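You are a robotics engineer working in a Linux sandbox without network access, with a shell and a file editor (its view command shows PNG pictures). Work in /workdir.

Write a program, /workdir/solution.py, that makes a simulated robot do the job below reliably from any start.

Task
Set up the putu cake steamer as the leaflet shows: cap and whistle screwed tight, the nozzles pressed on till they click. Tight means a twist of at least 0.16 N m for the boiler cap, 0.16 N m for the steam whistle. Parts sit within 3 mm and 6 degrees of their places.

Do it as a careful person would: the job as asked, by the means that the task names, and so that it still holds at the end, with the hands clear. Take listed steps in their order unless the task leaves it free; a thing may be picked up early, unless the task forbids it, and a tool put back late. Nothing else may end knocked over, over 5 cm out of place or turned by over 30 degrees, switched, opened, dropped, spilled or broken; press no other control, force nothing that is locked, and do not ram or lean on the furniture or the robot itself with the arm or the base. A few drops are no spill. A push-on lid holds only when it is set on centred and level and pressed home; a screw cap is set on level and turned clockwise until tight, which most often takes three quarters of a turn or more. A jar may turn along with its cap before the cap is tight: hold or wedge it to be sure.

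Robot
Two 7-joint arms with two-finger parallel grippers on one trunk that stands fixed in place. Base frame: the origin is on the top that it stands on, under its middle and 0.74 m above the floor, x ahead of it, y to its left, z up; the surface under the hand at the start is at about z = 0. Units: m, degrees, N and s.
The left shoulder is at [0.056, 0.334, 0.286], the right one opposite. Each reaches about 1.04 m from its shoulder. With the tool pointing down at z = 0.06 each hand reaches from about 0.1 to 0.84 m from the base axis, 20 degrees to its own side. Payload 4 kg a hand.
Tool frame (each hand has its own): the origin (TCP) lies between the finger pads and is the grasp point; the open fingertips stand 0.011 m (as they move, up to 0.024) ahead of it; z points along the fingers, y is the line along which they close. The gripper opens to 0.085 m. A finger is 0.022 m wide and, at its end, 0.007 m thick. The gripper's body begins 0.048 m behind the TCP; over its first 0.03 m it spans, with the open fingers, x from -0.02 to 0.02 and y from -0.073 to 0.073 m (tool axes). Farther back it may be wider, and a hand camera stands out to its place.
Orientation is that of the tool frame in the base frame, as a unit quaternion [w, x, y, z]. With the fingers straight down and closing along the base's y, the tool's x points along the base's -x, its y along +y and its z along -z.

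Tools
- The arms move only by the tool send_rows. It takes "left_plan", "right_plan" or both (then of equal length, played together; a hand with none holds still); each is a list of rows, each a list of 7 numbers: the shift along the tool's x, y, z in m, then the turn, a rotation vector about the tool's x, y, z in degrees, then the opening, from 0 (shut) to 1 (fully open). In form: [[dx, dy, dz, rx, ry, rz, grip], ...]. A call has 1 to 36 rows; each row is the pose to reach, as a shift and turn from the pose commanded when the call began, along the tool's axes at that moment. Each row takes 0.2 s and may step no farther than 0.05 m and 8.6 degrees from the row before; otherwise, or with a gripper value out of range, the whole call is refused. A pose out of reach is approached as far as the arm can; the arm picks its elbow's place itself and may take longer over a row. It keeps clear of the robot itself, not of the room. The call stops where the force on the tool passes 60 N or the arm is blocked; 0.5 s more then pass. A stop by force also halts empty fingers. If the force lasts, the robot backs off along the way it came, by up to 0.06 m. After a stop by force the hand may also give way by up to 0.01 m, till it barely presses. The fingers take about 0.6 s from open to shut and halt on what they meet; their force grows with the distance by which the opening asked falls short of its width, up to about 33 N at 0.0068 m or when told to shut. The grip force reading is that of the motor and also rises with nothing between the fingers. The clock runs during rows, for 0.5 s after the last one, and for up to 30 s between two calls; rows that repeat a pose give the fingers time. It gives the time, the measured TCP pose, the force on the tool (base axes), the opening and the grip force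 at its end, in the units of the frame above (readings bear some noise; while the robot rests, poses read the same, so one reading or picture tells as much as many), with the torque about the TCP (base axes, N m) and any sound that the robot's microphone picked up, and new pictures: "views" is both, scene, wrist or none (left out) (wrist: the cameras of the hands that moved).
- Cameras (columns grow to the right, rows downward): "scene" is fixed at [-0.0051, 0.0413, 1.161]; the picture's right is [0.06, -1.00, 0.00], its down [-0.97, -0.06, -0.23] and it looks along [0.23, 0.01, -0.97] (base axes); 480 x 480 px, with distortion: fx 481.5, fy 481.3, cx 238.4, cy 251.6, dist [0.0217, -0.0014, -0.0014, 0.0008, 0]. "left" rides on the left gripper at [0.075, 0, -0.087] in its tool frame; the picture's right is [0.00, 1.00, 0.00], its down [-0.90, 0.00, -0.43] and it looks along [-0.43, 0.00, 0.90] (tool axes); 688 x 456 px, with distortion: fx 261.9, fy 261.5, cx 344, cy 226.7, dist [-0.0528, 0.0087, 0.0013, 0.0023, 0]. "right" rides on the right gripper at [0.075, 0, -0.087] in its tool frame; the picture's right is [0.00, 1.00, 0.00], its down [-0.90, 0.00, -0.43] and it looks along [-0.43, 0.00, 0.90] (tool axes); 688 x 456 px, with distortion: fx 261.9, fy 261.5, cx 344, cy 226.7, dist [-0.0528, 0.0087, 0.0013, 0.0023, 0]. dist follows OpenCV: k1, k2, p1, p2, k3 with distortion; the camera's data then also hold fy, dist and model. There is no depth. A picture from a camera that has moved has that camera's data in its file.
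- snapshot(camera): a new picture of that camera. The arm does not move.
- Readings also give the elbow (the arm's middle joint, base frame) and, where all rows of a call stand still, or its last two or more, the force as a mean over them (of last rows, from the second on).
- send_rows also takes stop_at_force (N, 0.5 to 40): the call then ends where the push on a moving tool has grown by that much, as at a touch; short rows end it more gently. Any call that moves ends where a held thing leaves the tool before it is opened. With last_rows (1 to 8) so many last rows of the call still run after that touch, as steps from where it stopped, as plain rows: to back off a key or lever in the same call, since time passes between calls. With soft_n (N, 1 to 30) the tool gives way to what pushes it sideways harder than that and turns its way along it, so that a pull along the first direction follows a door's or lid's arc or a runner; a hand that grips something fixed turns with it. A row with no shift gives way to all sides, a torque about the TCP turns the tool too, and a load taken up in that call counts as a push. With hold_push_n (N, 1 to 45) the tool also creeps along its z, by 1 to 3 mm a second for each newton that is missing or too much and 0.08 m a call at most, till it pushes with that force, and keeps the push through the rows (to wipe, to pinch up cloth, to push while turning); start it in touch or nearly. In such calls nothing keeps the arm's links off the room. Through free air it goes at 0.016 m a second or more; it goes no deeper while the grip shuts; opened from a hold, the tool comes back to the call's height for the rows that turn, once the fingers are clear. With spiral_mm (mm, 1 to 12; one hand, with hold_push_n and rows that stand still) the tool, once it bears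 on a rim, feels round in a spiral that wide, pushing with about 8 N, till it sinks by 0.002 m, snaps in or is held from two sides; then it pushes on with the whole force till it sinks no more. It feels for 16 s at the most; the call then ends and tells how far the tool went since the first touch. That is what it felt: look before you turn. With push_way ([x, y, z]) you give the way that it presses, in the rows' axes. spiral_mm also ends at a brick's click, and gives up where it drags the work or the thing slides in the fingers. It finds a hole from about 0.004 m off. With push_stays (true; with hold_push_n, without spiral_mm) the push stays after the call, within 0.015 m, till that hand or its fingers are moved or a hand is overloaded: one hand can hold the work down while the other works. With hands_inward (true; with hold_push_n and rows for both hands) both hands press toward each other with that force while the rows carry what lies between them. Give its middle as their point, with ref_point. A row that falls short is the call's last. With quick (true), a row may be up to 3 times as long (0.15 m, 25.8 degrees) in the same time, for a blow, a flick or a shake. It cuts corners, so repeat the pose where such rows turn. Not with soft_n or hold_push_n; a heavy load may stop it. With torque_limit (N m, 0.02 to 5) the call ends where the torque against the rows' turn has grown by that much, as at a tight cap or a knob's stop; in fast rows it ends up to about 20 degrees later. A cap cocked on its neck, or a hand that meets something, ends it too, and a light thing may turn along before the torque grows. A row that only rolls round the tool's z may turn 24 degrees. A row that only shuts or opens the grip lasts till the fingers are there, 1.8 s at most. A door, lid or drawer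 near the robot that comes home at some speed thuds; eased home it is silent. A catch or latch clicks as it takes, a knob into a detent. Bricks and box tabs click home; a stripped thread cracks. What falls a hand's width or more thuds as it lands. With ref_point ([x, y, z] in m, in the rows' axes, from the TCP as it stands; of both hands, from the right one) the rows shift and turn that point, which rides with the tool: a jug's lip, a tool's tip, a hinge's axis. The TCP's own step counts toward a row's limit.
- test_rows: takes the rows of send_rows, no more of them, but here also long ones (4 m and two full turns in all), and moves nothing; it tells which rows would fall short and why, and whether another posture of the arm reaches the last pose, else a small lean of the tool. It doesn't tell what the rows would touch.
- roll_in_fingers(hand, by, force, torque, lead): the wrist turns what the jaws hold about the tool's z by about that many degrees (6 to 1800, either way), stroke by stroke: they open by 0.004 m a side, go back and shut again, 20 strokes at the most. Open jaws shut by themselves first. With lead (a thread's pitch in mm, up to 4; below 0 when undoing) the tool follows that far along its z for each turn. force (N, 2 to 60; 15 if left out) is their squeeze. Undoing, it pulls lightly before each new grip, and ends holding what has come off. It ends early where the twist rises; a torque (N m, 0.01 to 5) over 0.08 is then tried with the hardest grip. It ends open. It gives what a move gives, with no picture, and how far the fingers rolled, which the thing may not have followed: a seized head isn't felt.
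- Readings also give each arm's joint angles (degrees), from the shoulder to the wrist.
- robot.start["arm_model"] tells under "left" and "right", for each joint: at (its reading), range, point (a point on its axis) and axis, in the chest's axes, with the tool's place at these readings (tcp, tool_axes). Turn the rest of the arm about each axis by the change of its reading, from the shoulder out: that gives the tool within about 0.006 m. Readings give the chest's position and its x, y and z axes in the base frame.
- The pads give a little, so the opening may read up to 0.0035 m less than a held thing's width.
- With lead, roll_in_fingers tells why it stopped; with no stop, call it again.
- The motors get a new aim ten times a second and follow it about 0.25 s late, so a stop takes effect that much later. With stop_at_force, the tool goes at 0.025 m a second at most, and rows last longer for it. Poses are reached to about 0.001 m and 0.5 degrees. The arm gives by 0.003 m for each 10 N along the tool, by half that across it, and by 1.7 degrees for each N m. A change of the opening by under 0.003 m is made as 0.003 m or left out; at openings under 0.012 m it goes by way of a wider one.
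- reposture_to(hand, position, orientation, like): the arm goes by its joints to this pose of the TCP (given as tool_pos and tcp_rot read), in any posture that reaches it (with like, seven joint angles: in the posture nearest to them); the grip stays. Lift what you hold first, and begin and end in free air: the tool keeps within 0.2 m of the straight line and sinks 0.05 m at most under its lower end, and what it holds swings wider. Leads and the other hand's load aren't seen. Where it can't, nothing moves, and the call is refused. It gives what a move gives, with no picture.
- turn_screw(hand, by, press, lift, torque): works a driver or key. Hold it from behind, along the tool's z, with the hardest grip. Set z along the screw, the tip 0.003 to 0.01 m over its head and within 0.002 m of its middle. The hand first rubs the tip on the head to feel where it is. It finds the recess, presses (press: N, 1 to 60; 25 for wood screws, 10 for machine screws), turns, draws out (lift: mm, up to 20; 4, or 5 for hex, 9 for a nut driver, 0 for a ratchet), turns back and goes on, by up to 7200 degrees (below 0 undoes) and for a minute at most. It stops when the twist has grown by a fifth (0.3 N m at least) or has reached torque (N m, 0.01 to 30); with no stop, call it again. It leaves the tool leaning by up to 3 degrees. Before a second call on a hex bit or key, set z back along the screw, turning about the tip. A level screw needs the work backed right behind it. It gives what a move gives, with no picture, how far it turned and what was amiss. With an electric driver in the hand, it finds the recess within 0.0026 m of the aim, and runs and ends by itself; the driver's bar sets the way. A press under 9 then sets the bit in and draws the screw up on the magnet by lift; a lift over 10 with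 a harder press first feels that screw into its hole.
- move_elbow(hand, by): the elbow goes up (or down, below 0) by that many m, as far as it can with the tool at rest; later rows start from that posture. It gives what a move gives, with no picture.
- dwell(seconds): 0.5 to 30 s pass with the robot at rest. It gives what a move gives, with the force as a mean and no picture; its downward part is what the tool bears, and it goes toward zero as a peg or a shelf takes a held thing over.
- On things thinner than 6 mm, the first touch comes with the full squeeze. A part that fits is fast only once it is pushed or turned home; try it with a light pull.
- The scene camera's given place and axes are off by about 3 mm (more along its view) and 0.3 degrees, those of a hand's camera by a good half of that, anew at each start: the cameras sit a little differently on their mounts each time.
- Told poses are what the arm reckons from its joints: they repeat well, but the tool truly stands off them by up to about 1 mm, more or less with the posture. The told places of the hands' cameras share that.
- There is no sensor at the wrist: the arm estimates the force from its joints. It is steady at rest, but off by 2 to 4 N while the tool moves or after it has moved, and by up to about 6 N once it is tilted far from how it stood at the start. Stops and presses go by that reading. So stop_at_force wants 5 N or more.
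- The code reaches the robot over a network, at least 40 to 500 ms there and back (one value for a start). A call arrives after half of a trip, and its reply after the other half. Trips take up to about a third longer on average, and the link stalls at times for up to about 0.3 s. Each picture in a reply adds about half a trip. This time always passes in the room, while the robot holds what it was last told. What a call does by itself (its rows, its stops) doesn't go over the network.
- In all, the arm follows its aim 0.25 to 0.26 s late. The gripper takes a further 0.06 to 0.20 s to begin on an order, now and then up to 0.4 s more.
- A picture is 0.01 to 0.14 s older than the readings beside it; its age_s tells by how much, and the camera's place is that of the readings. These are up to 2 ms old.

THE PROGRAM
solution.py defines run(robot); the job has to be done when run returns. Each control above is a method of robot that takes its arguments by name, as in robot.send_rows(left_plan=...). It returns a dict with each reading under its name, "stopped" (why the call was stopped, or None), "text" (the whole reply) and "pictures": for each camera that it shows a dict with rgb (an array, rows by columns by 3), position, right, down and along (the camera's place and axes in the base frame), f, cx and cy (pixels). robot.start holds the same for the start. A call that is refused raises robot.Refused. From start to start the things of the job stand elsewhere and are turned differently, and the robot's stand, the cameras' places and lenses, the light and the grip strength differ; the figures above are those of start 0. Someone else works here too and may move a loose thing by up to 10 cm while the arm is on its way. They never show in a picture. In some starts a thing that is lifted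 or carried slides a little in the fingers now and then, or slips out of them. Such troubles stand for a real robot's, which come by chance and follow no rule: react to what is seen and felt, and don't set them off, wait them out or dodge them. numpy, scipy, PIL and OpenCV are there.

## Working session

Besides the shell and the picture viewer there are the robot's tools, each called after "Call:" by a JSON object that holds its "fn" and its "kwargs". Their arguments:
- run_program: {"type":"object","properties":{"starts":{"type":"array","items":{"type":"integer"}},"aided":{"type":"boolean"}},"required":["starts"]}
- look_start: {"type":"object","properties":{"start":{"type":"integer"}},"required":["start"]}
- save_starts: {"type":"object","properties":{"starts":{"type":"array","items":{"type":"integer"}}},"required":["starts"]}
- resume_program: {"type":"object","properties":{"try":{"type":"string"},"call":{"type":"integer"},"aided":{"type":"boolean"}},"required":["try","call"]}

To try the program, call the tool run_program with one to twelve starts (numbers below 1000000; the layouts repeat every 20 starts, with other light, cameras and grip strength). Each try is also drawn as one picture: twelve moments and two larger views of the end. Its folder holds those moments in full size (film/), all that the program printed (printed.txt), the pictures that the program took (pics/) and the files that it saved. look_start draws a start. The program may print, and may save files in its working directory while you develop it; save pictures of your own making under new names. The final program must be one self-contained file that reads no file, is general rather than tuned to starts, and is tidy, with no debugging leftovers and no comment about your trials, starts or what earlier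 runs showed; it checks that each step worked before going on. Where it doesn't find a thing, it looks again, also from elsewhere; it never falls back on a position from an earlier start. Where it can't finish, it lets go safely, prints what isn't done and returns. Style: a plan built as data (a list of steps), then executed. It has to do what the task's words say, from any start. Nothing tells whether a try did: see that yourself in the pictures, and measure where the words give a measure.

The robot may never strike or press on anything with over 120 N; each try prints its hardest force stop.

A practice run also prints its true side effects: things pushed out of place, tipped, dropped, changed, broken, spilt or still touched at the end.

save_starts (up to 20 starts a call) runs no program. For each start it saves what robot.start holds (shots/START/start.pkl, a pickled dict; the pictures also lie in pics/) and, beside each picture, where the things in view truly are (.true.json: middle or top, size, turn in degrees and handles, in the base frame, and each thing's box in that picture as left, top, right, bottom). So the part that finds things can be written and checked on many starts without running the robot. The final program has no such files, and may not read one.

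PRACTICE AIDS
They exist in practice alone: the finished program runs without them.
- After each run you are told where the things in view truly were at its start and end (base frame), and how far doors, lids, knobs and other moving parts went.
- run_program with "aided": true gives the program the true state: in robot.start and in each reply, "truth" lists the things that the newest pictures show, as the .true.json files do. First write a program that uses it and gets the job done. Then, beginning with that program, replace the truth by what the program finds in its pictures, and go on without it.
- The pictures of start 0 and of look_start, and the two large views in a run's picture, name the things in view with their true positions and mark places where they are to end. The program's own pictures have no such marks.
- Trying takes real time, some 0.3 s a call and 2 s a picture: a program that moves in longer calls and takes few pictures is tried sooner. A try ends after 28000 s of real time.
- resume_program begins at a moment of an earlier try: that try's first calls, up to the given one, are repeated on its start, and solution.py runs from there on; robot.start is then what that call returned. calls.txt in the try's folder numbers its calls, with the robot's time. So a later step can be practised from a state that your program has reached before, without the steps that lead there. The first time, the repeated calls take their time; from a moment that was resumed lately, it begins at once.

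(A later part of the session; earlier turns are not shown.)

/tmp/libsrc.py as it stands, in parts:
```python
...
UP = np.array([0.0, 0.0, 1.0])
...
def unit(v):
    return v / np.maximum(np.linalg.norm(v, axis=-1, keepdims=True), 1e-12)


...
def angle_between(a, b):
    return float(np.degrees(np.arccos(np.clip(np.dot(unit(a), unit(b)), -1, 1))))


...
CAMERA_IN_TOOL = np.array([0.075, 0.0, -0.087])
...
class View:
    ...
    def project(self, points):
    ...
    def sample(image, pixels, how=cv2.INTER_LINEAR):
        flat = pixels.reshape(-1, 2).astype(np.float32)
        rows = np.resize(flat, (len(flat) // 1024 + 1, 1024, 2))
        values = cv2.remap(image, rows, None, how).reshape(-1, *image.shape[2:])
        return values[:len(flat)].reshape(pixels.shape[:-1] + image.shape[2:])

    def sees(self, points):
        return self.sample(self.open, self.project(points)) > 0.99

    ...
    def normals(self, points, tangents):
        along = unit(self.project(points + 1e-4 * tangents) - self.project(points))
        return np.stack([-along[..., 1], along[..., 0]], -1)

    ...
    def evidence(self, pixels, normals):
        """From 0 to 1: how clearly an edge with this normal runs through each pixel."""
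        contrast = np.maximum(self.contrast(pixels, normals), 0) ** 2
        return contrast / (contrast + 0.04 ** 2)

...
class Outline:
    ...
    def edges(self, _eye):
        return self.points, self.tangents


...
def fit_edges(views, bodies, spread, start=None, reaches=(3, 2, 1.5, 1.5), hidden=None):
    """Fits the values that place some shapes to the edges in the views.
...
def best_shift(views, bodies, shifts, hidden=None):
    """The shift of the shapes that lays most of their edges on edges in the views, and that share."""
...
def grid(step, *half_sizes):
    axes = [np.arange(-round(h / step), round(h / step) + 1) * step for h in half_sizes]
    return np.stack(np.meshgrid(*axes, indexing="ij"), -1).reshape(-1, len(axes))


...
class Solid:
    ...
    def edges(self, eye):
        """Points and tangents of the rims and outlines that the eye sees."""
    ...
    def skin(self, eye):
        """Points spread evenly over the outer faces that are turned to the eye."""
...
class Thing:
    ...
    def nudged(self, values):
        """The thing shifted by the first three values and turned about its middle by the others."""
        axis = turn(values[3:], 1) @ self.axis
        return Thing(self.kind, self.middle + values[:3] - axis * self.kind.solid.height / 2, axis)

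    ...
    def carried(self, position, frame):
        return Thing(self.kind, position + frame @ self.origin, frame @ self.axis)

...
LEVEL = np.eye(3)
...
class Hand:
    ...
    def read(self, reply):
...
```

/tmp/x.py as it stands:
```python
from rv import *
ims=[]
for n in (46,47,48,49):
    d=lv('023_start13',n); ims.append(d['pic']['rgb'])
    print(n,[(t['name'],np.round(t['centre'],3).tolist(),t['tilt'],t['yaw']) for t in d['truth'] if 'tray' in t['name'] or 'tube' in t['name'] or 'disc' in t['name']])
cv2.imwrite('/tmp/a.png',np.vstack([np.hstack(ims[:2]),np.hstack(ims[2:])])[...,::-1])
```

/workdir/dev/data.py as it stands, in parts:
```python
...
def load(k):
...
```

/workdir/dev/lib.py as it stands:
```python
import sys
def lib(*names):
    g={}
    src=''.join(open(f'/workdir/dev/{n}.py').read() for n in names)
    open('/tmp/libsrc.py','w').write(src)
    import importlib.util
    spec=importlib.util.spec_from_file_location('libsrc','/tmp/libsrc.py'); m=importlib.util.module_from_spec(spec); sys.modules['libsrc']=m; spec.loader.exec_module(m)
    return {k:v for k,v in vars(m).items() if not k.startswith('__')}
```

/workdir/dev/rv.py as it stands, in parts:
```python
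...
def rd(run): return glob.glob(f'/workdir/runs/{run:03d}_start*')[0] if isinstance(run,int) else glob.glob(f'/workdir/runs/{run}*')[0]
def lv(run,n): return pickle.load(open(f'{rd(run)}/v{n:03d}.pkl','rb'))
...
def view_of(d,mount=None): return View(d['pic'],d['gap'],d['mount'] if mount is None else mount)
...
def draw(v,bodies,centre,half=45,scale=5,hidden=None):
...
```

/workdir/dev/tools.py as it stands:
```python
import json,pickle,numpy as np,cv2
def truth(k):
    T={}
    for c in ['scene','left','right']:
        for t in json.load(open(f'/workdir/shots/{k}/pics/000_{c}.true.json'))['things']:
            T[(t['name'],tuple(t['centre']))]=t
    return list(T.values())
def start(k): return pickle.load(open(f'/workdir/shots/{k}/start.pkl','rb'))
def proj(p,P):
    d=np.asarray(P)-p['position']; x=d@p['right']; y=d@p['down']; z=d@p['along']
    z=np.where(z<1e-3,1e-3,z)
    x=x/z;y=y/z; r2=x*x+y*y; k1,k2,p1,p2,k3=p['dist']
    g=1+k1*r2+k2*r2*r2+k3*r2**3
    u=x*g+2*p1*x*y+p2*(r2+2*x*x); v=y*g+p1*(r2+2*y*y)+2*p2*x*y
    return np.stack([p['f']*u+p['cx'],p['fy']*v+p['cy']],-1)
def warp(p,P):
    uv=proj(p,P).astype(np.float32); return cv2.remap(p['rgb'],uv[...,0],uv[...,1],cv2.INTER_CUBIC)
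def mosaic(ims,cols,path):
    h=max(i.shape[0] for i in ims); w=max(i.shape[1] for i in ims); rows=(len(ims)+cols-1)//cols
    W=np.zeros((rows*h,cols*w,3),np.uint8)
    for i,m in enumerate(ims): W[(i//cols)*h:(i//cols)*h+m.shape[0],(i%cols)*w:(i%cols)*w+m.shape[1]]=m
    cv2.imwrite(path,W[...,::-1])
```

```bash
cd /workdir/dev; echo $PYTHONPATH; cp /tmp/x.py x_.py; python x_.py
```

```text
46 [('sieve disc', [0.377, 0.137, 0.121], 0, -51.0), ('green bamboo tube', [0.313, -0.11, 0.042], 0, -44.0), ('sieve disc', [0.123, -0.266, 0.006], 0, -101.0), ('yellow bamboo tube', [0.366, -0.272, 0.042], 0, 139.0), ('sieve disc', [0.164, -0.189, 0.006], 0, 96.0), ('green bamboo tube', [0.373, -0.182, 0.042], 0, -19.0), ('sieve disc', [0.304, -0.295, 0.01], 0, 32.0), ('yellow bamboo tube', [0.305, -0.191, 0.042], 0, -68.0), ('black tray', [0.315, -0.22, 0.007], 0, -90.0)]
47 [('sieve disc', [0.377, 0.137, 0.121], 0, -51.0), ('green bamboo tube', [0.31, -0.11, 0.042], 0, -43.0), ('sieve disc', [0.123, -0.266, 0.006], 0, -101.0), ('yellow bamboo tube', [0.362, -0.272, 0.042], 0, 139.0), ('sieve disc', [0.163, -0.188, 0.006], 1, 99.0), ('green bamboo tube', [0.37, -0.182, 0.042], 0, -19.0), ('sieve disc', [0.301, -0.296, 0.01], 0, 32.0), ('yellow bamboo tube', [0.301, -0.191, 0.042], 0, -67.0), ('black tray', [0.313, -0.22, 0.007], 0, -90.0)]
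48 [('sieve disc', [0.377, 0.137, 0.121], 0, -51.0), ('green bamboo tube', [0.679, -0.005, 0.021], 90, 0.0), ('sieve disc', [0.123, -0.266, 0.006], 0, -101.0), ('yellow bamboo tube', [0.591, -0.23, 0.021], 90, -144.0), ('sieve disc', [0.563, -0.161, 0.006], 180, 77.0), ('green bamboo tube', [0.631, -0.072, 0.021], 90, 40.0), ('sieve disc', [0.499, -0.282, 0.01], 0, 107.0), ('yellow bamboo tube', [0.626, -0.138, 0.021], 90, 38.0)]
49 [('sieve disc', [0.377, 0.137, 0.121], 0, -51.0), ('green bamboo tube', [0.679, -0.005, 0.021], 90, 0.0), ('sieve disc', [0.123, -0.266, 0.006], 0, -101.0), ('yellow bamboo tube', [0.591, -0.23, 0.021], 90, -144.0), ('sieve disc', [0.563, -0.161, 0.006], 180, 77.0), ('green bamboo tube', [0.631, -0.072, 0.021], 90, 40.0), ('sieve disc', [0.499, -0.282, 0.01], 0, 107.0), ('yellow bamboo tube', [0.626, -0.138, 0.021], 90, 38.0)]
```

View /tmp/a.png

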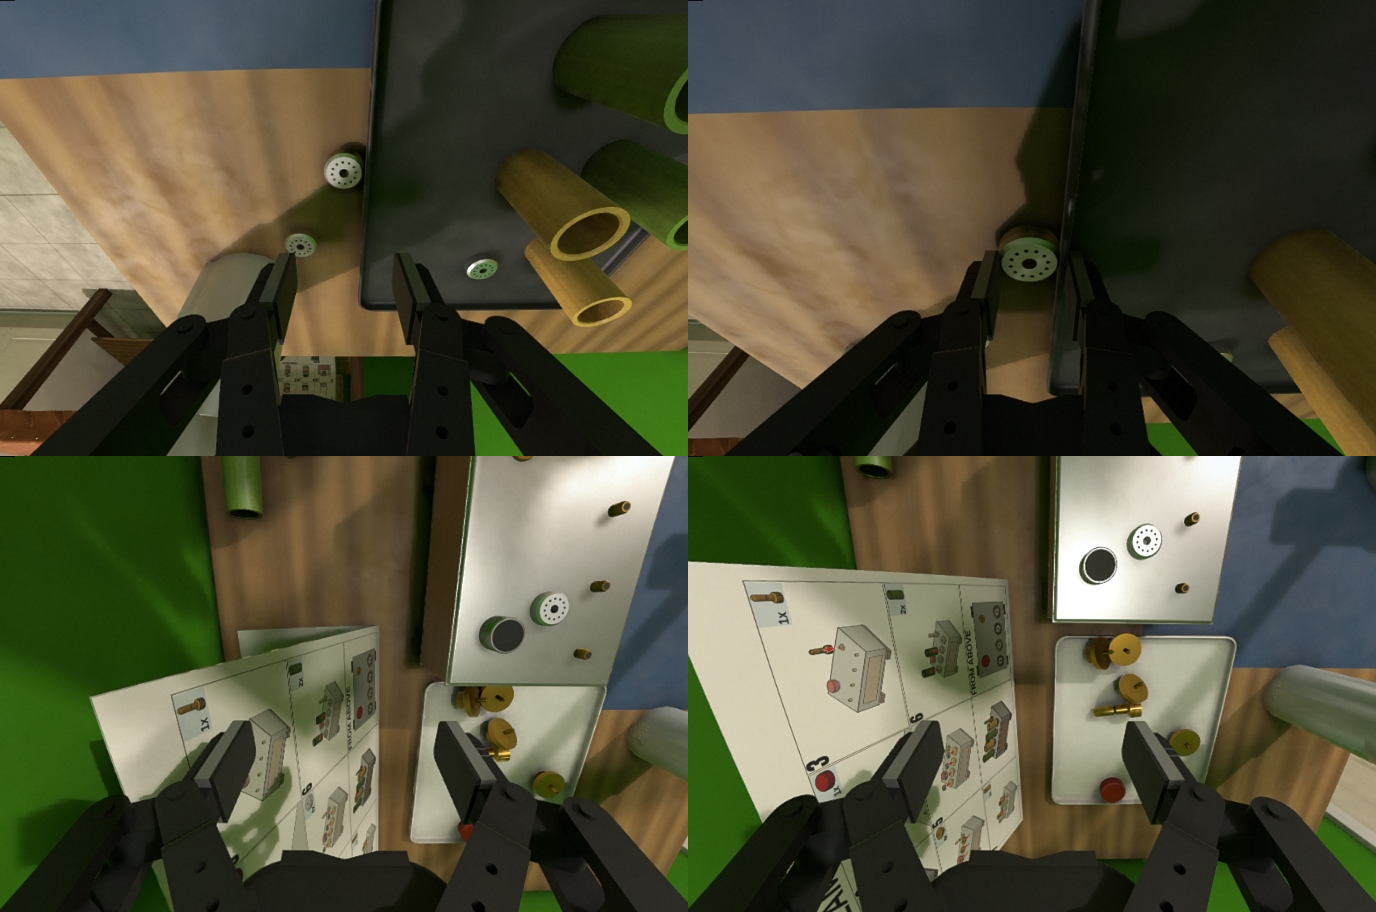

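```bash
cd /workdir/dev; cat > mkset.py <<'E'
"""Index of labelled views: per view, truth things that project into it."""
from rv import *
import os
idx=[]
for r in sorted(glob.glob('/workdir/runs/02[23]_start*')):
    for f in sorted(glob.glob(r+'/v*.pkl')):
        d=pickle.load(open(f,'rb'))
        if not d['truth'] or d['boiler'] is None: continue
        v=view_of(d)
        for t in d['truth']:
            c=np.array(t['centre'])
            if 'tray' in t['name'] or t['name']=='steamer boiler' or 'leaflet' in t['name']: continue
            if v.sees(c[None])[0]:
                idx.append(dict(run=os.path.basename(r),n=int(f[-7:-4]),name=t['name'],c=c,tilt=t['tilt'],yaw=t['yaw'],held=bool(d['held']),dist=np.linalg.norm(v.eye-c),off=angle_between(v.eye-c,UP),eye=v.eye))
pickle.dump(idx,open('/tmp/idx.pkl','wb'))
from collections import Counter
print(sorted(Counter((i['name'],i['tilt']//10*10) for i in idx if not i['held'] and i['off']<50).items()))
E
export OMP_NUM_THREADS=1; time python mkset.py
cat > x_.py <<'E'
from rv import *
idx=pickle.load(open('/tmp/idx.pkl','rb'))
rng=np.random.default_rng(0)
def pick(name,lo,hi,k,cond=lambda i:True):
    c=[i for i in idx if name in i['name'] and lo<=i['tilt']<=hi and not i['held'] and i['off']<45 and cond(i)]
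    return [c[j] for j in rng.permutation(len(c))[:k]]
rows=[pick('disc',0,3,8,lambda i:i['c'][2]<0.02),pick('disc',170,180,8),pick('disc',10,100,3)+pick('cap',170,180,3)+pick('cap',0,3,2,lambda i:i['c'][2]<0.02),pick('tube',170,180,4)+pick('tube',0,3,4,lambda i:i['c'][2]<0.05)]
out=[]
for r in rows:
    ims=[]
    for i in r:
        v=view_of(lv(i['run'],i['n'])); half=20 if 'disc' in i['name'] else 40
        ims.append(draw(v,[],i['c'],half,80//half))
    out.append(np.hstack(ims+[np.zeros_like(ims[0])]*(8-len(ims))))
cv2.imwrite('/tmp/a.png',np.vstack(out)[...,::-1])
E
python x_.py
```

```text
[(('boiler cap', 0), 148), (('boiler cap', 180), 9), (('green bamboo tube', 0), 304), (('green bamboo tube', 90), 30), (('sieve disc', 0), 647), (('sieve disc', 20), 19), (('sieve disc', 180), 65), (('steam nozzle', 0), 580), (('steam nozzle', 50), 87), (('steam nozzle', 140), 4), (('steam whistle', 0), 39), (('steam whistle', 80), 2), (('steam whistle', 90), 122), (('yellow bamboo tube', 0), 256), (('yellow bamboo tube', 60), 3), (('yellow bamboo tube', 90), 13), (('yellow bamboo tube', 180), 3)]
real	0m18.906s
user	0m18.238s
sys	0m0.421s
```

View /tmp/a.png

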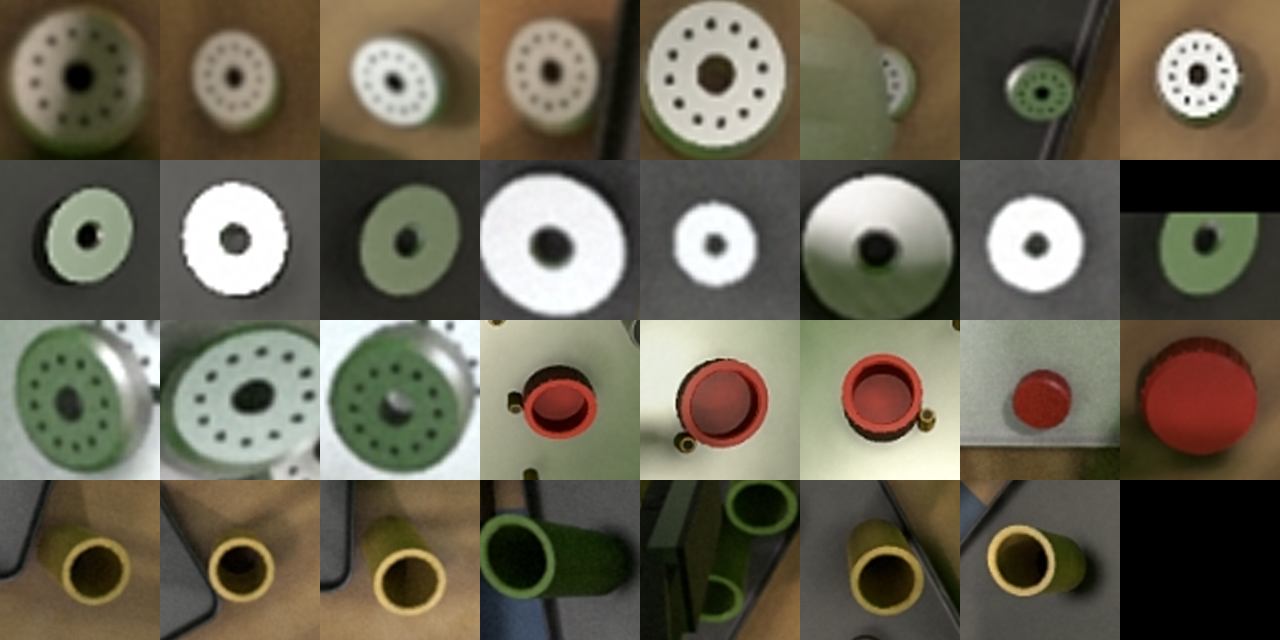

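```bash
cd /workdir/dev; export OMP_NUM_THREADS=1; cat > x_.py <<'E'
from rv import *
idx=pickle.load(open('/tmp/idx.pkl','rb'))
rng=np.random.default_rng(0)
def pick(name,lo,hi,k,cond=lambda i:True):
    c=[i for i in idx if name in i['name'] and lo<=i['tilt']<=hi and not i['held'] and i['off']<48 and cond(i)]
    return [c[j] for j in rng.permutation(len(c))[:k]]
def ring(v,c,r,z,n=48):
    a=np.linspace(0,2*np.pi,n,endpoint=False)
    return c+np.c_[r*np.cos(a),r*np.sin(a),z+0*a],np.c_[-np.sin(a),np.cos(a),0*a]
for lo,hi in ((0,3),(175,180)):
  prof=[];dots=[];bore=[]
  for i in pick('disc',lo,hi,140,lambda i:i['c'][2]<0.125):
    v=view_of(lv(i['run'],i['n'])); top=i['c']+UP*0.0055
    if not v.sees(ring(v,top,0.016,0)[0]).all(): continue
    # centre on the bore
    sh=grid(0.0003,0.003,0.003,0); p,t=ring(v,top,0.0037,0,24); n=v.normals(p,t)
    g=v.rgb.mean(2)
    pin=ring(v,top,0.002,0,12)[0]; pout=ring(v,top,0.0058,0,12)[0]
    sc=np.log(v.sample(g,v.project(pout+sh[:,None]))+4).mean(1)-np.log(v.sample(g,v.project(pin+sh[:,None]))+4).mean(1)
    top=top+sh[sc.argmax()]
    bore.append((sc.max(),i['dist']))
    row=[]
    for r in np.arange(0.012,0.0165,0.0005):
        p,t=ring(v,top,r,0); e=v.evidence(v.project(p),v.normals(p,t)); row.append(e.mean())
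    prof.append(row)
    d=[]
    for r in (0.009,0.0095,0.01,0.0105,0.011):
        l=np.log(v.sample(g,v.project(ring(v,top,r,0,72)[0]))+4); F=np.abs(np.fft.rfft(l))/36
        d.append((F[12],np.median(F[[8,9,10,11,13,14,15,16]])))
    dots.append(d)
  prof=np.array(prof); dots=np.array(dots); bore=np.array(bore)
  print(len(prof),'radii',np.arange(12,16.5,.5)); print(' mean',prof.mean(0)); print(' p10 ',np.percentile(prof,10,0))
  print(' bore contrast pct',np.percentile(bore[:,0],[2,5,10,25,50]))
  print(' dots mean by r',dots[...,0].mean(0))
  for a,b in ((0,.25),(.25,.35),(.35,.6)):
    m=(bore[:,1]>a)&(bore[:,1]<=b)
    if m.any(): print('  dist',a,b,m.sum(),'dots',np.percentile(dots[m,2,0],[0,5,25,50,95,100]),'noise',np.percentile(dots[m,2,1],[50,95]))
E
python x_.py
```

```text
130 radii [12.  12.5 13.  13.5 14.  14.5 15.  15.5 16. ]
 mean [0.839 0.884 0.901 0.907 0.909 0.904 0.891 0.854 0.784]
 p10  [0.632 0.7   0.698 0.687 0.704 0.699 0.683 0.544 0.436]
 bore contrast pct [0.049 0.105 0.628 1.085 1.34 ]
 dots mean by r [0.151 0.131 0.085 0.043 0.018]
  dist 0 0.25 27 dots [0.079 0.086 0.112 0.125 0.192 0.251] noise [0.01  0.035]
  dist 0.25 0.35 11 dots [0.035 0.043 0.07  0.099 0.142 0.148] noise [0.016 0.027]
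  dist 0.35 0.6 92 dots [0.001 0.009 0.04  0.067 0.135 0.168] noise [0.009 0.02 ]
54 radii [12.  12.5 13.  13.5 14.  14.5 15.  15.5 16. ]
 mean [0.452 0.645 0.789 0.887 0.944 0.966 0.973 0.975 0.972]
 p10  [0.174 0.283 0.452 0.61  0.86  0.97  0.985 0.988 0.98 ]
 bore contrast pct [0.935 0.975 1.067 1.347 1.538]
 dots mean by r [0.001 0.002 0.002 0.002 0.002]
  dist 0 0.25 5 dots [0.001 0.001 0.001 0.002 0.009 0.01 ] noise [0.001 0.005]
  dist 0.25 0.35 5 dots [0.    0.    0.001 0.002 0.014 0.016] noise [0.003 0.02 ]
  dist 0.35 0.6 44 dots [0.    0.    0.001 0.001 0.003 0.005] noise [0.001 0.002]
```

```bash
cd /workdir/dev; export OMP_NUM_THREADS=1; python slides.py 022_start2 022_start3 022_start4 022_start5 022_start6 022_start7 023_start9 023_start10 023_start11 023_start12 023_start13 023_start14 | cut -c1-200; grep -h "took\|way.*o=" -A0 ../runs/022_start2/log.txt | head -0; python - <<'E'
import glob,re,collections
g=collections.defaultdict(list)
for f in glob.glob('/workdir/runs/02[23]*/log.txt'):
    L=open(f).read().split('\n')
    for i,l in enumerate(L):
        m=re.search(r'took (.*) o=',l)
        if m:
            gs=[float(re.search(r' g ([\d.]+)',x).group(1)) for x in L[i-4:i] if ' g ' in x]
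            g[m.group(1)].append(gs[-3:][0])
for k,v in g.items(): print(k,len(v),sorted(v)[:3],sorted(v)[len(v)//2],sorted(v)[-4:])
E
```

```text
022_start3 7 8 boiler cap slide [ 0.5 -0.9  3. ] down in tool [-0. -0.  1.] tilt 0 9 yaw 135.0 toolyaw 90 gap 0.0427
022_start3 32 33 steam nozzle slide [-0.2  0.2  4.7] down in tool [-0. -0.  1.] tilt 0 2 yaw -146.0 toolyaw 90 gap 0.0461
022_start3 32 34 steam nozzle slide [  5.3   0.2 -10.7] down in tool [-0.35  0.    0.94] tilt 0 19 yaw -134.0 toolyaw 104 gap 0.0456
022_start3 32 35 steam nozzle slide [  5.   -0.3 -10.8] down in tool [-0.2   0.    0.98] tilt 0 8 yaw -147.0 toolyaw 89 gap 0.0456
022_start3 32 36 steam nozzle slide [  4.8  -0.5 -11.4] down in tool [-0.2   0.    0.98] tilt 0 6 yaw -148.0 toolyaw 88 gap 0.0456
022_start4 7 8 boiler cap slide [1.7 0.6 4.4] down in tool [-0.2  -0.    0.98] tilt 0 4 yaw -43.0 toolyaw 60 gap 0.0423
022_start4 20 21 steam nozzle slide [1.2 0.8 6.1] down in tool [0. 0. 1.] tilt 1 0 yaw -168.0 toolyaw 45 gap 0.0459
022_start5 13 14 steam whistle slide [ 0.8 -0.9  0.6] down in tool [-0.97 -0.    0.24] tilt 97 5 yaw 56.0 toolyaw 49 gap 0.0157
022_start5 13 15 steam whistle slide [ 1.7 -0.7  1.3] down in tool [-0.97 -0.    0.24] tilt 97 5 yaw 56.0 toolyaw 49 gap 0.0157
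022_start5 13 16 steam whistle slide [ 1.2 -0.8  0.8] down in tool [-0.97 -0.    0.24] tilt 97 5 yaw 56.0 toolyaw 49 gap 0.0157
022_start5 18 19 steam whistle slide [-0.1  0.3 -0.4] down in tool [-0.97  0.    0.24] tilt 5 5 yaw 56.0 toolyaw 49 gap 0.0157
022_start5 18 20 steam whistle slide [ 0.5  0.1 -0.7] down in tool [-0.97  0.    0.24] tilt 5 5 yaw 56.0 toolyaw 49 gap 0.0157
022_start5 22 23 steam whistle slide [ 0.6 -0.4 -0.1] down in tool [-0.97 -0.    0.24] tilt 5 5 yaw 56.0 toolyaw 49 gap 0.0157
022_start5 22 24 steam whistle slide [ 0.6 -0.9 -0.7] down in tool [-0.97 -0.    0.24] tilt 5 5 yaw 56.0 toolyaw 48 gap 0.0157
022_start5 26 27 steam whistle slide [-0.   0.4 -0.7] down in tool [-0.97  0.    0.24] tilt 5 5 yaw 56.0 toolyaw 49 gap 0.0157
022_start5 26 28 steam whistle slide [ 0.6 -0.4 -0.4] down in tool [-0.97  0.    0.24] tilt 5 5 yaw 56.0 toolyaw 49 gap 0.0157
022_start5 30 31 steam whistle slide [-0.2 -0.6 -0.1] down in tool [-0.97  0.    0.24] tilt 5 5 yaw 56.0 toolyaw 49 gap 0.0157
022_start5 30 32 steam whistle slide [-0.4 -0.2  0.8] down in tool [-0.97  0.    0.24] tilt 5 5 yaw 56.0 toolyaw 48 gap 0.0157
022_start5 34 35 steam whistle slide [ 0.3 -0.5 -0.2] down in tool [-0.97 -0.    0.24] tilt 5 5 yaw 55.0 toolyaw 48 gap 0.0157
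022_start5 34 36 steam whistle slide [ 0.5  0.1 -0.7] down in tool [-0.97 -0.    0.24] tilt 5 5 yaw 55.0 toolyaw 48 gap 0.0157
022_start5 38 39 steam whistle slide [-0.1 -0.4 -1. ] down in tool [-0.97 -0.    0.24] tilt 5 5 yaw 56.0 toolyaw 49 gap 0.0157
022_start5 38 40 steam whistle slide [-0.   0.2 -0.5] down in tool [-0.97 -0.    0.24] tilt 5 5 yaw 56.0 toolyaw 49 gap 0.0157
022_start5 42 43 steam whistle slide [0.2 0.9 0.3] down in tool [-0.97 -0.    0.24] tilt 8 8 yaw 58.0 toolyaw 49 gap 0.0157
022_start5 42 44 steam whistle slide [-0.2  0.4  0.1] down in tool [-0.97 -0.    0.24] tilt 8 8 yaw 58.0 toolyaw 49 gap 0.0157
022_start6 48 49 sieve disc slide [-1.2 -1.9  0.2] down in tool [-0.71  0.    0.71] tilt 0 0 yaw -30.0 toolyaw -15 gap 0.0292
boiler cap 12 [0.042, 0.0423, 0.0425] 0.0429 [0.0429, 0.0429, 0.0444, 0.0449]
steam whistle 12 [0.0155, 0.0156, 0.0156] 0.0157 [0.016, 0.016, 0.0161, 0.0161]
steam nozzle 38 [0.0459, 0.0459, 0.0459] 0.0465 [0.0468, 0.0468, 0.0468, 0.0469]
sieve disc 35 [0.0291, 0.0292, 0.0292] 0.03 [0.0304, 0.0305, 0.0305, 0.0328]
green tube 14 [0.04, 0.0404, 0.0405] 0.0411 [0.0413, 0.0415, 0.0416, 0.0416]
yellow tube 14 [0.04, 0.04, 0.04] 0.0411 [0.0416, 0.0416, 0.0417, 0.0418]
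```

```bash
cd /workdir/dev; export OMP_NUM_THREADS=1; cat > t_slide.py <<'E'
from slides import *
def probe(view,held0):
    placed=lambda h:h.carried(view.tcp,view.tool)
    sight=unit(held0.middle-CAMERA_IN_TOOL); across=np.cross(LEVEL[1],sight)
    def fit(h):
        f=fit_edges([view],lambda x,_:[placed(h.nudged(x)).body],[0.001,0.0003,0.001,0.5,1.0,0.5],reaches=(2.5,2,1.5))
        return f.support,h.nudged(f.values)
    s0,h0=fit(held0)
    shifts=grid(0.001,0.012,0,0.012); guesses=[]
    for pitch in range(-20,21,4):
        h=held0.nudged(np.array([0,0,0,0,pitch,0]))
        sh,sc=best_shift([view],lambda _:[placed(h).body],shifts@view.tool.T)
        guesses.append((sc,h.nudged(np.r_[sh@view.tool,0,0,0])))
    s1,h1=fit(max(guesses,key=lambda g:g[0])[1])
    d=lambda h:((h.middle-held0.middle)@across*1000,(h.middle-held0.middle)@sight*1000,np.degrees(np.cross(held0.axis,h.axis)[1]))
    return s0,d(h0),s1,d(h1),across
out=[]
for run in [os.path.basename(r) for r in sorted(glob.glob('/workdir/runs/022_*'))+glob.glob('/workdir/runs/016_*')]:
    seen=set()
    for ref,n,true,t,v,held,w in rows(run):
        if ref[0] in seen or t is None or ref[1] is None: continue
        seen.add(ref[0]); s=(true-ref[1])*1000
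        s0,d0,s1,d1,ac=probe(v,ref[2]); r0,e0,_,_,_=probe(view_of(lv(run,ref[0])),ref[2])
        out.append((run,n,held.kind.name,s,s0,d0,s1,d1,r0,e0,t['tilt'],ref[2].carried(v.tcp,v.tool).tilt))
pickle.dump(out,open('/tmp/sl.pkl','wb'))
E
time python t_slide.py; cat > x_.py <<'E'
import pickle,numpy as np
out=pickle.load(open('/tmp/sl.pkl','rb'))
f=lambda d:'(%4.1f %4.1f %4.1f)'%d
for run,n,k,s,s0,d0,s1,d1,r0,e0,tt,dt in sorted(out,key=lambda o:o[2]):
    if np.linalg.norm(s)>2.2 or abs(d0[0])>1.0 or abs(d0[2])>2.5 or s1>s0+0.04 or s0<0.4:
        print(run[-6:],n,k[-6:],'slide %.1f'%np.linalg.norm(s),'tilt',tt,round(dt),'| %.2f'%s0,f(d0),'| %.2f'%s1,f(d1),'| ref %.2f'%r0,f(e0))
print(len(out))
E
python x_.py
```

```text
start3 8 er cap slide 3.1 tilt 9 0 | 0.32 ( 0.6  0.1  0.1) | 0.26 ( 0.3  0.2  7.8) | ref 0.33 (-0.6  0.3  0.1)
start4 8 er cap slide 4.7 tilt 4 0 | 0.11 ( 0.6 -0.3 -0.1) | 0.48 ( 4.6 -0.2 -11.9) | ref 0.61 ( 0.3 -0.1  0.3)
start4 57 n tube slide 0.9 tilt 0 0 | 0.46 ( 1.0 -0.5  0.9) | 0.55 ( 1.5 -0.3  0.1) | ref 0.57 ( 0.4  0.2 -0.4)
start1 46 n tube slide 18.7 tilt 37 19 | 0.08 (-0.0  0.2 -0.2) | 0.17 ( 5.1 11.3 -4.6) | ref 0.09 (-0.2 -0.3 -0.2)
start2 39 e disc slide 1.1 tilt 0 0 | 0.52 ( 1.4 -0.4 -0.4) | 0.58 ( 2.0  2.2  0.2) | ref 0.15 (-0.2  0.1  0.0)
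start4 37 e disc slide 1.5 tilt 0 0 | 0.62 (-1.0 -0.3  0.2) | 0.60 (-1.0 -0.7  3.7) | ref 0.59 (-1.0 -0.4 -0.5)
start4 41 e disc slide 1.7 tilt 0 0 | 0.50 ( 0.2  0.1  0.2) | 0.67 (-1.7 13.5 -3.8) | ref 0.50 ( 0.1  0.3  0.2)
start4 45 e disc slide 0.6 tilt 0 0 | 0.51 ( 1.0 -0.3  0.1) | 0.81 ( 0.2 15.0 -11.8) | ref 0.49 ( 0.7 -0.1 -0.0)
start6 37 e disc slide 0.9 tilt 0 0 | 0.24 (-0.2 -0.0  0.2) | 0.59 ( 2.2 -0.3 -3.6) | ref 0.37 (-0.1 -0.1  0.3)
start6 49 e disc slide 2.2 tilt 0 0 | 0.67 ( 1.0 -0.5  0.2) | 0.62 ( 1.4 13.1 -4.0) | ref 0.58 ( 0.8  0.1  0.2)
start2 27 nozzle slide 0.9 tilt 0 0 | 0.55 (-0.4  1.4  0.8) | 0.65 (-0.3  3.2  0.1) | ref 0.70 (-0.2  1.3  0.9)
start2 31 nozzle slide 0.5 tilt 1 0 | 0.50 ( 0.3  0.6  0.7) | 0.65 ( 0.3  5.8 -0.7) | ref 0.55 ( 0.4  0.6  0.8)
start3 25 nozzle slide 0.6 tilt 0 0 | 0.52 ( 0.1  0.7  0.6) | 0.63 ( 0.1  3.6 -0.4) | ref 0.48 ( 0.0  0.6  0.6)
start3 29 nozzle slide 1.2 tilt 1 0 | 0.54 (-0.1  1.4  0.7) | 0.69 (-0.1  3.7 -0.4) | ref 0.67 (-0.1  1.0  0.7)
start3 33 nozzle slide 4.7 tilt 2 0 | 0.36 ( 0.0  0.3 -0.4) | 0.50 ( 2.4 12.7 -19.6) | ref 0.69 (-0.1  1.1  0.9)
start3 40 nozzle slide 0.7 tilt 0 0 | 0.57 (-0.1  0.8  0.4) | 0.64 (-0.0  6.4 -3.2) | ref 0.71 (-0.1  1.0  0.4)
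start4 21 nozzle slide 6.3 tilt 0 0 | 0.30 (-0.3 -0.4 -0.2) | 0.51 ( 4.6 10.8 -3.9) | ref 0.59 ( 0.3  0.6  0.6)
start6 21 nozzle slide 0.3 tilt 0 0 | 0.66 ( 0.2  1.6  0.8) | 0.73 ( 0.3  2.9 -0.0) | ref 0.68 ( 0.3  1.1  1.0)
start6 25 nozzle slide 0.8 tilt 0 0 | 0.52 ( 0.5  0.5  0.7) | 0.63 ( 0.4  4.6 -0.6) | ref 0.55 ( 0.6  0.3  0.7)
start6 33 nozzle slide 0.5 tilt 1 0 | 0.52 ( 0.5  0.4  0.4) | 0.61 ( 0.4  4.4 -0.7) | ref 0.55 ( 0.5  0.5  0.3)
start7 29 nozzle slide 0.5 tilt 0 0 | 0.54 ( 0.3  0.7  0.1) | 0.67 ( 0.3  4.2 -1.1) | ref 0.55 ( 0.4  0.4  0.3)
start2 14 histle slide 0.8 tilt 0 0 | 0.28 ( 0.4 -0.1  0.1) | 0.50 (-0.6 -4.2  4.1) | ref 0.36 (-0.7  0.1  1.0)
start3 18 histle slide 1.1 tilt 0 0 | 0.33 ( 0.2  0.0 -0.0) | 0.56 (-0.7 -4.3  3.9) | ref 0.40 (-0.8  0.0  1.0)
start5 19 histle slide 0.5 tilt 5 0 | 0.63 (-0.2 -0.7 -1.3) | 0.70 (-0.0 -3.3 -0.5) | ref 0.60 (-0.3 -0.4 -1.1)
start5 23 histle slide 0.7 tilt 5 0 | 0.59 (-0.3 -0.4 -1.0) | 0.69 ( 0.1 -3.3 -0.6) | ref 0.60 (-0.3 -0.4 -0.9)
start5 27 histle slide 0.8 tilt 5 0 | 0.60 (-0.3 -0.4 -1.0) | 0.69 ( 0.1 -3.3 -0.6) | ref 0.60 (-0.3 -0.3 -0.9)
start5 31 histle slide 0.6 tilt 5 0 | 0.58 (-0.2 -0.3 -0.9) | 0.69 ( 0.2 -3.3 -0.6) | ref 0.59 (-0.2 -0.3 -0.8)
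start5 39 histle slide 1.1 tilt 5 0 | 0.61 (-0.3 -0.4 -1.1) | 0.69 ( 0.0 -3.2 -0.6) | ref 0.59 (-0.4 -0.1 -0.8)
start5 43 histle slide 1.0 tilt 8 0 | 0.36 (-0.1 -0.0 -0.4) | 0.70 (-1.2 -0.5 -4.3) | ref 0.34 (-0.0  0.0 -0.5)
start6 14 histle slide 1.0 tilt 0 0 | 0.40 (-0.7  0.1  0.6) | 0.49 (-1.1  1.7  1.0) | ref 0.30 (-0.2 -0.6 -0.5)
start7 18 histle slide 1.6 tilt 0 0 | 0.41 (-0.4  0.3  1.1) | 0.49 (-0.5 -3.9  4.2) | ref 0.43 (-0.5 -0.1  0.5)
start4 61 w tube slide 1.1 tilt 0 0 | 0.59 ( 0.2  0.2  0.0) | 0.65 ( 0.4 -0.4 -0.5) | ref 0.55 ( 0.0  0.3  0.1)
68
real	0m14.106s
user	0m13.687s
sys	0m0.282s
```

```bash
cd /workdir/dev; export OMP_NUM_THREADS=1; cat > t_slide2.py <<'E'
from slides import *
def feat(v):
    xx,xy,yy=np.moveaxis(v.tensor,-1,0)
    return np.dstack([xx-yy,2*xy])/(xx+yy+0.05**2)[...,None]
def probe(a,b,held):
    solid,o,f=held.carried(a.tcp,a.tool).body
    pts=o+solid.edges((a.eye-o)@f)[0]@f.T
    mask=np.zeros(a.open.shape,np.float32)
    px=a.project(pts); px=px[a.sees(pts)]
    sk=o+solid.skin((a.eye-o)@f)@f.T
    for p in np.vstack([px,a.project(sk)]): cv2.circle(mask,tuple(np.round(p).astype(int).tolist()),4,1,-1)
    mask*=a.open
    x,y,w,h=cv2.boundingRect(mask.astype(np.uint8)); R=14
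    T=(feat(a)*mask[...,None])[y:y+h,x:x+w]
    B=np.pad(feat(b)*b.open[...,None],((R,R),(R,R),(0,0)))[y:y+h+2*R,x:x+w+2*R]
    S=cv2.matchTemplate(B.astype(np.float32),T.astype(np.float32),cv2.TM_CCORR)/(T**2).sum()
    i,j=np.unravel_index(S.argmax(),S.shape)
    return S[R,R],S.max(),j-R,i-R,S[R-1:R+2,R-1:R+2].max()
out=[]
for run in [os.path.basename(r) for r in sorted(glob.glob('/workdir/runs/02[23]_*'))+glob.glob('/workdir/runs/016_*')]:
    seen=set()
    for ref,n,true,t,v,held,w in rows(run):
        if ref[0] in seen or t is None or ref[1] is None: continue
        seen.add(ref[0]); s=(true-ref[1])*1000
        r=probe(view_of(lv(run,ref[0])),v,ref[2])
        out.append((held.kind.name,run,n,np.linalg.norm(s),r,t['tilt']))
for k,run,n,s,r,tt in sorted(out):
    if s>2.2 or abs(r[2])+abs(r[3])>0 or r[0]<0.55: print(k,run,n,'slide %.1f tilt %d'%(s,tt),'zero %.2f best %.2f at %d %d near %.2f'%r)
print(len(out),np.percentile([o[4][0] for o in out],[10,50,90]))
E
time python t_slide2.py
```

```text
boiler cap 022_start3 8 slide 3.1 tilt 9 zero 0.16 best 0.27 at -1 -4 near 0.21
boiler cap 022_start4 8 slide 4.7 tilt 4 zero 0.12 best 0.54 at 0 -9 near 0.14
boiler cap 022_start5 8 slide 0.4 tilt 0 zero 0.45 best 0.45 at 0 0 near 0.45
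boiler cap 022_start6 8 slide 0.5 tilt 0 zero 0.55 best 0.55 at 0 0 near 0.55
boiler cap 022_start7 8 slide 0.7 tilt 0 zero 0.51 best 0.51 at 0 0 near 0.51
green tube 016_start1 46 slide 18.7 tilt 37 zero 0.05 best 0.11 at 12 1 near 0.06
green tube 022_start2 59 slide 1.5 tilt 0 zero 0.54 best 0.54 at 0 0 near 0.54
green tube 022_start4 53 slide 1.1 tilt 0 zero 0.54 best 0.60 at 0 -2 near 0.59
green tube 022_start4 57 slide 0.9 tilt 0 zero 0.52 best 0.67 at 0 -3 near 0.61
green tube 022_start6 53 slide 0.3 tilt 0 zero 0.51 best 0.51 at 0 0 near 0.51
sieve disc 022_start2 47 slide 0.6 tilt 0 zero 0.46 best 0.46 at 0 0 near 0.46
sieve disc 022_start2 51 slide 0.4 tilt 0 zero 0.51 best 0.51 at 0 0 near 0.51
sieve disc 022_start3 44 slide 1.4 tilt 0 zero 0.47 best 0.47 at 0 0 near 0.47
sieve disc 022_start3 48 slide 1.0 tilt 0 zero 0.47 best 0.47 at 0 0 near 0.47
sieve disc 022_start4 37 slide 1.5 tilt 0 zero 0.53 best 0.53 at 0 0 near 0.53
sieve disc 022_start4 41 slide 1.7 tilt 0 zero 0.51 best 0.51 at 0 0 near 0.51
sieve disc 022_start4 45 slide 0.6 tilt 0 zero 0.55 best 0.55 at 0 0 near 0.55
sieve disc 022_start4 49 slide 1.1 tilt 0 zero 0.49 best 0.49 at 0 0 near 0.49
sieve disc 022_start6 37 slide 0.9 tilt 0 zero 0.49 best 0.49 at 0 0 near 0.49
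sieve disc 022_start6 41 slide 1.3 tilt 0 zero 0.53 best 0.53 at 0 0 near 0.53
sieve disc 022_start6 45 slide 0.4 tilt 0 zero 0.45 best 0.45 at 0 0 near 0.45
sieve disc 022_start6 49 slide 2.2 tilt 0 zero 0.70 best 0.70 at 0 0 near 0.70
steam nozzle 022_start2 21 slide 0.4 tilt 0 zero 0.41 best 0.41 at 0 0 near 0.41
steam nozzle 022_start2 27 slide 0.9 tilt 0 zero 0.50 best 0.50 at 0 0 near 0.50
steam nozzle 022_start3 33 slide 4.7 tilt 2 zero 0.44 best 0.52 at 0 -2 near 0.50
steam nozzle 022_start4 21 slide 6.3 tilt 0 zero 0.22 best 0.42 at 1 -8 near 0.22
steam nozzle 022_start4 33 slide 1.0 tilt 0 zero 0.47 best 0.47 at 0 0 near 0.47
steam nozzle 022_start7 25 slide 0.6 tilt 0 zero 0.48 best 0.48 at 0 0 near 0.48
steam nozzle 022_start7 29 slide 0.5 tilt 0 zero 0.54 best 0.54 at 0 0 near 0.54
steam whistle 022_start2 14 slide 0.8 tilt 0 zero 0.38 best 0.38 at -1 0 near 0.38
steam whistle 022_start3 18 slide 1.1 tilt 0 zero 0.49 best 0.49 at 0 0 near 0.49
steam whistle 022_start4 14 slide 1.9 tilt 1 zero 0.43 best 0.43 at 0 0 near 0.43
steam whistle 022_start5 14 slide 1.4 tilt 5 zero 0.37 best 0.37 at 0 0 near 0.37
steam whistle 022_start6 14 slide 1.0 tilt 0 zero 0.36 best 0.36 at 0 0 near 0.36
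steam whistle 022_start7 18 slide 1.6 tilt 0 zero 0.43 best 0.43 at 0 0 near 0.43
68 [0.401 0.56  0.866]
real	0m9.833s
user	0m9.595s
sys	0m0.196s
```

```bash
cd /workdir/runs; grep -n " g 0.044[49] " 02[23]*/log.txt | cut -c1-170 | head; cd ../dev; cat > x_.py <<'E'
from rv import *
for run in ('023_start9','023_start11','023_start10','023_start12','023_start14'):
    last={}
    for f in sorted(glob.glob(rd(run)+'/v*.pkl')):
        d=pickle.load(open(f,'rb'))
        for t in d['truth'] or []:
            if 'tray' in t['name'] or t['name']=='steamer boiler':
                c=np.r_[t['centre'][:2],t['yaw']/1000]
                if t['name'] in last and np.abs(c-last[t['name']][1]).max()>0.0035: print(run,t['name'],'views',last[t['name']][0],f[-7:-4],(c-last[t['name']][1])*1000)
                last[t['name']]=(f[-7:-4],c)
E
python x_.py
```

```text
022_start3/log.txt:22:  56.0 #17     send l  [0.41, 0.4313, 0.0304] F [1.8, 2.0, -1.2] g 0.0449 q [-1, 36, 21, 123, -30, 26, 45] 
022_start3/log.txt:24:  57.8 #19     send l  [0.4096, 0.4312, 0.0491] F [1.6, 0.5, -6.5] g 0.0449 q [1, 34, 24, 122, -27, 29, 43] 
023_start11/log.txt:24:  58.8 #18     send l  [0.425, 0.5113, 0.0308] F [0.3, 1.3, 2.5] g 0.0444 q [-26, 38, 1, 114, -1, 28, -62] 
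023_start11/log.txt:27:  62.8 #21     send l  [0.4247, 0.5113, 0.1244] F [0.5, 1.5, -4.0] g 0.0444 q [-26, 27, 0, 109, 0, 44, -64] 
023_start9 black tray views 006 007 [  4. -12.  -5.]
023_start9 black tray views 007 008 [-11.  -8.  -5.]
023_start11 white tray views 007 008 [ 15. -13.  -6.]
023_start14 black tray views 052 053 [5. 5. 1.]
```

```bash
cd /workdir/dev; sed -n 16,32p ../runs/023_start9/log.txt | cut -c1-250; cat > x_.py <<'E'
from rv import *
ims=[lv(r,n)['pic']['rgb'] for r,n in (('022_start3',7),('023_start11',7),('023_start9',7),('023_start14',52))]
cv2.imwrite('/tmp/a.png',np.vstack([np.hstack(ims[:2]),np.hstack(ims[2:])])[...,::-1])
E
python x_.py
```

```text
  40.3 #14     send r  [0.2608, -0.316, 0.2438] F [2.8, -0.6, 0.7] g 0.048 q [-2, -5, 1, 125, -4, 67, 150] 
  48.1 #15     repo r  [0.1976, -0.2494, 0.127] F [1.9, -0.9, 1.5] g 0.048 q [48, 20, -4, 134, 15, 54, 12] 
  48.1 #16 look 6 right
  48.1 #16   examine sieve disc [0.197, -0.253] 0.56 TRUE err=[-0.6, 0.7, 0.0] tilt=0 yaw=15.0
  48.1 #16   examine sieve disc [0.123, -0.186] 0.63 TRUE err=[-0.2, 0.3, -0.0] tilt=0 yaw=-160.0
  48.1 #16 way right cost 3.7 yaw -105 lean -28 [0.1985, -0.2493, 0.0314]  sieve disc o=[197.4, -253.5, 4.0] a=[0.0, 0.0, 1.0] TRUE err=[-0.6, 0.5, -0.5] tilt=0 yaw=15.0 cpu 0.5
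  49.8 #17     send r  [0.1983, -0.2493, 0.1263] F [1.4, -0.6, 1.2] g 0.0484 q [48, 20, -4, 134, 15, 54, 12] 
  54.6 #18     send r {'stop_at_force': 8} [0.1987, -0.2495, 0.0316] F [1.4, 0.3, 2.0] g 0.048 q [51, 38, 0, 138, 21, 32, 4] 
  60.2 #19     send r  [0.1982, -0.2495, 0.0321] F [1.2, 0.6, 3.7] g 0.0335 q [52, 38, 0, 138, 21, 32, 3] 
  60.2 #20 look 7 right
  62.1 #21     send r  [0.1986, -0.2495, 0.0506] F [1.4, -0.4, -2.9] g 0.0332 q [50, 34, -2, 138, 20, 36, 5] 
  63.7 #22     send r  [0.1982, -0.2495, 0.1265] F [0.5, 0.3, -0.5] g 0.0 q [47, 20, -5, 134, 15, 53, 11] 
  63.7 #22 FAIL take the sieve disc slipped out of the fingers
  63.7 #22 DROP sieve disc natural [0.1971, -0.2534, 0.1039] 0 first view 8
  65.3 #23     send r  [0.1982, -0.2494, 0.1263] F [0.5, 0.2, -0.5] g 0.0849 q [47, 20, -5, 134, 15, 53, 11] 
  66.7 #24     send r  [0.1979, -0.2493, 0.1851] F [1.7, -0.3, 0.1] g 0.0849 q [46, 11, -6, 129, 13, 67, 15] 
  69.4 #25     repo r  [0.1831, -0.297, 0.2637] F [0.4, 0.1, 0.7] g 0.0849 q [2, -30, 1, 135, -6, 70, 45] 
```

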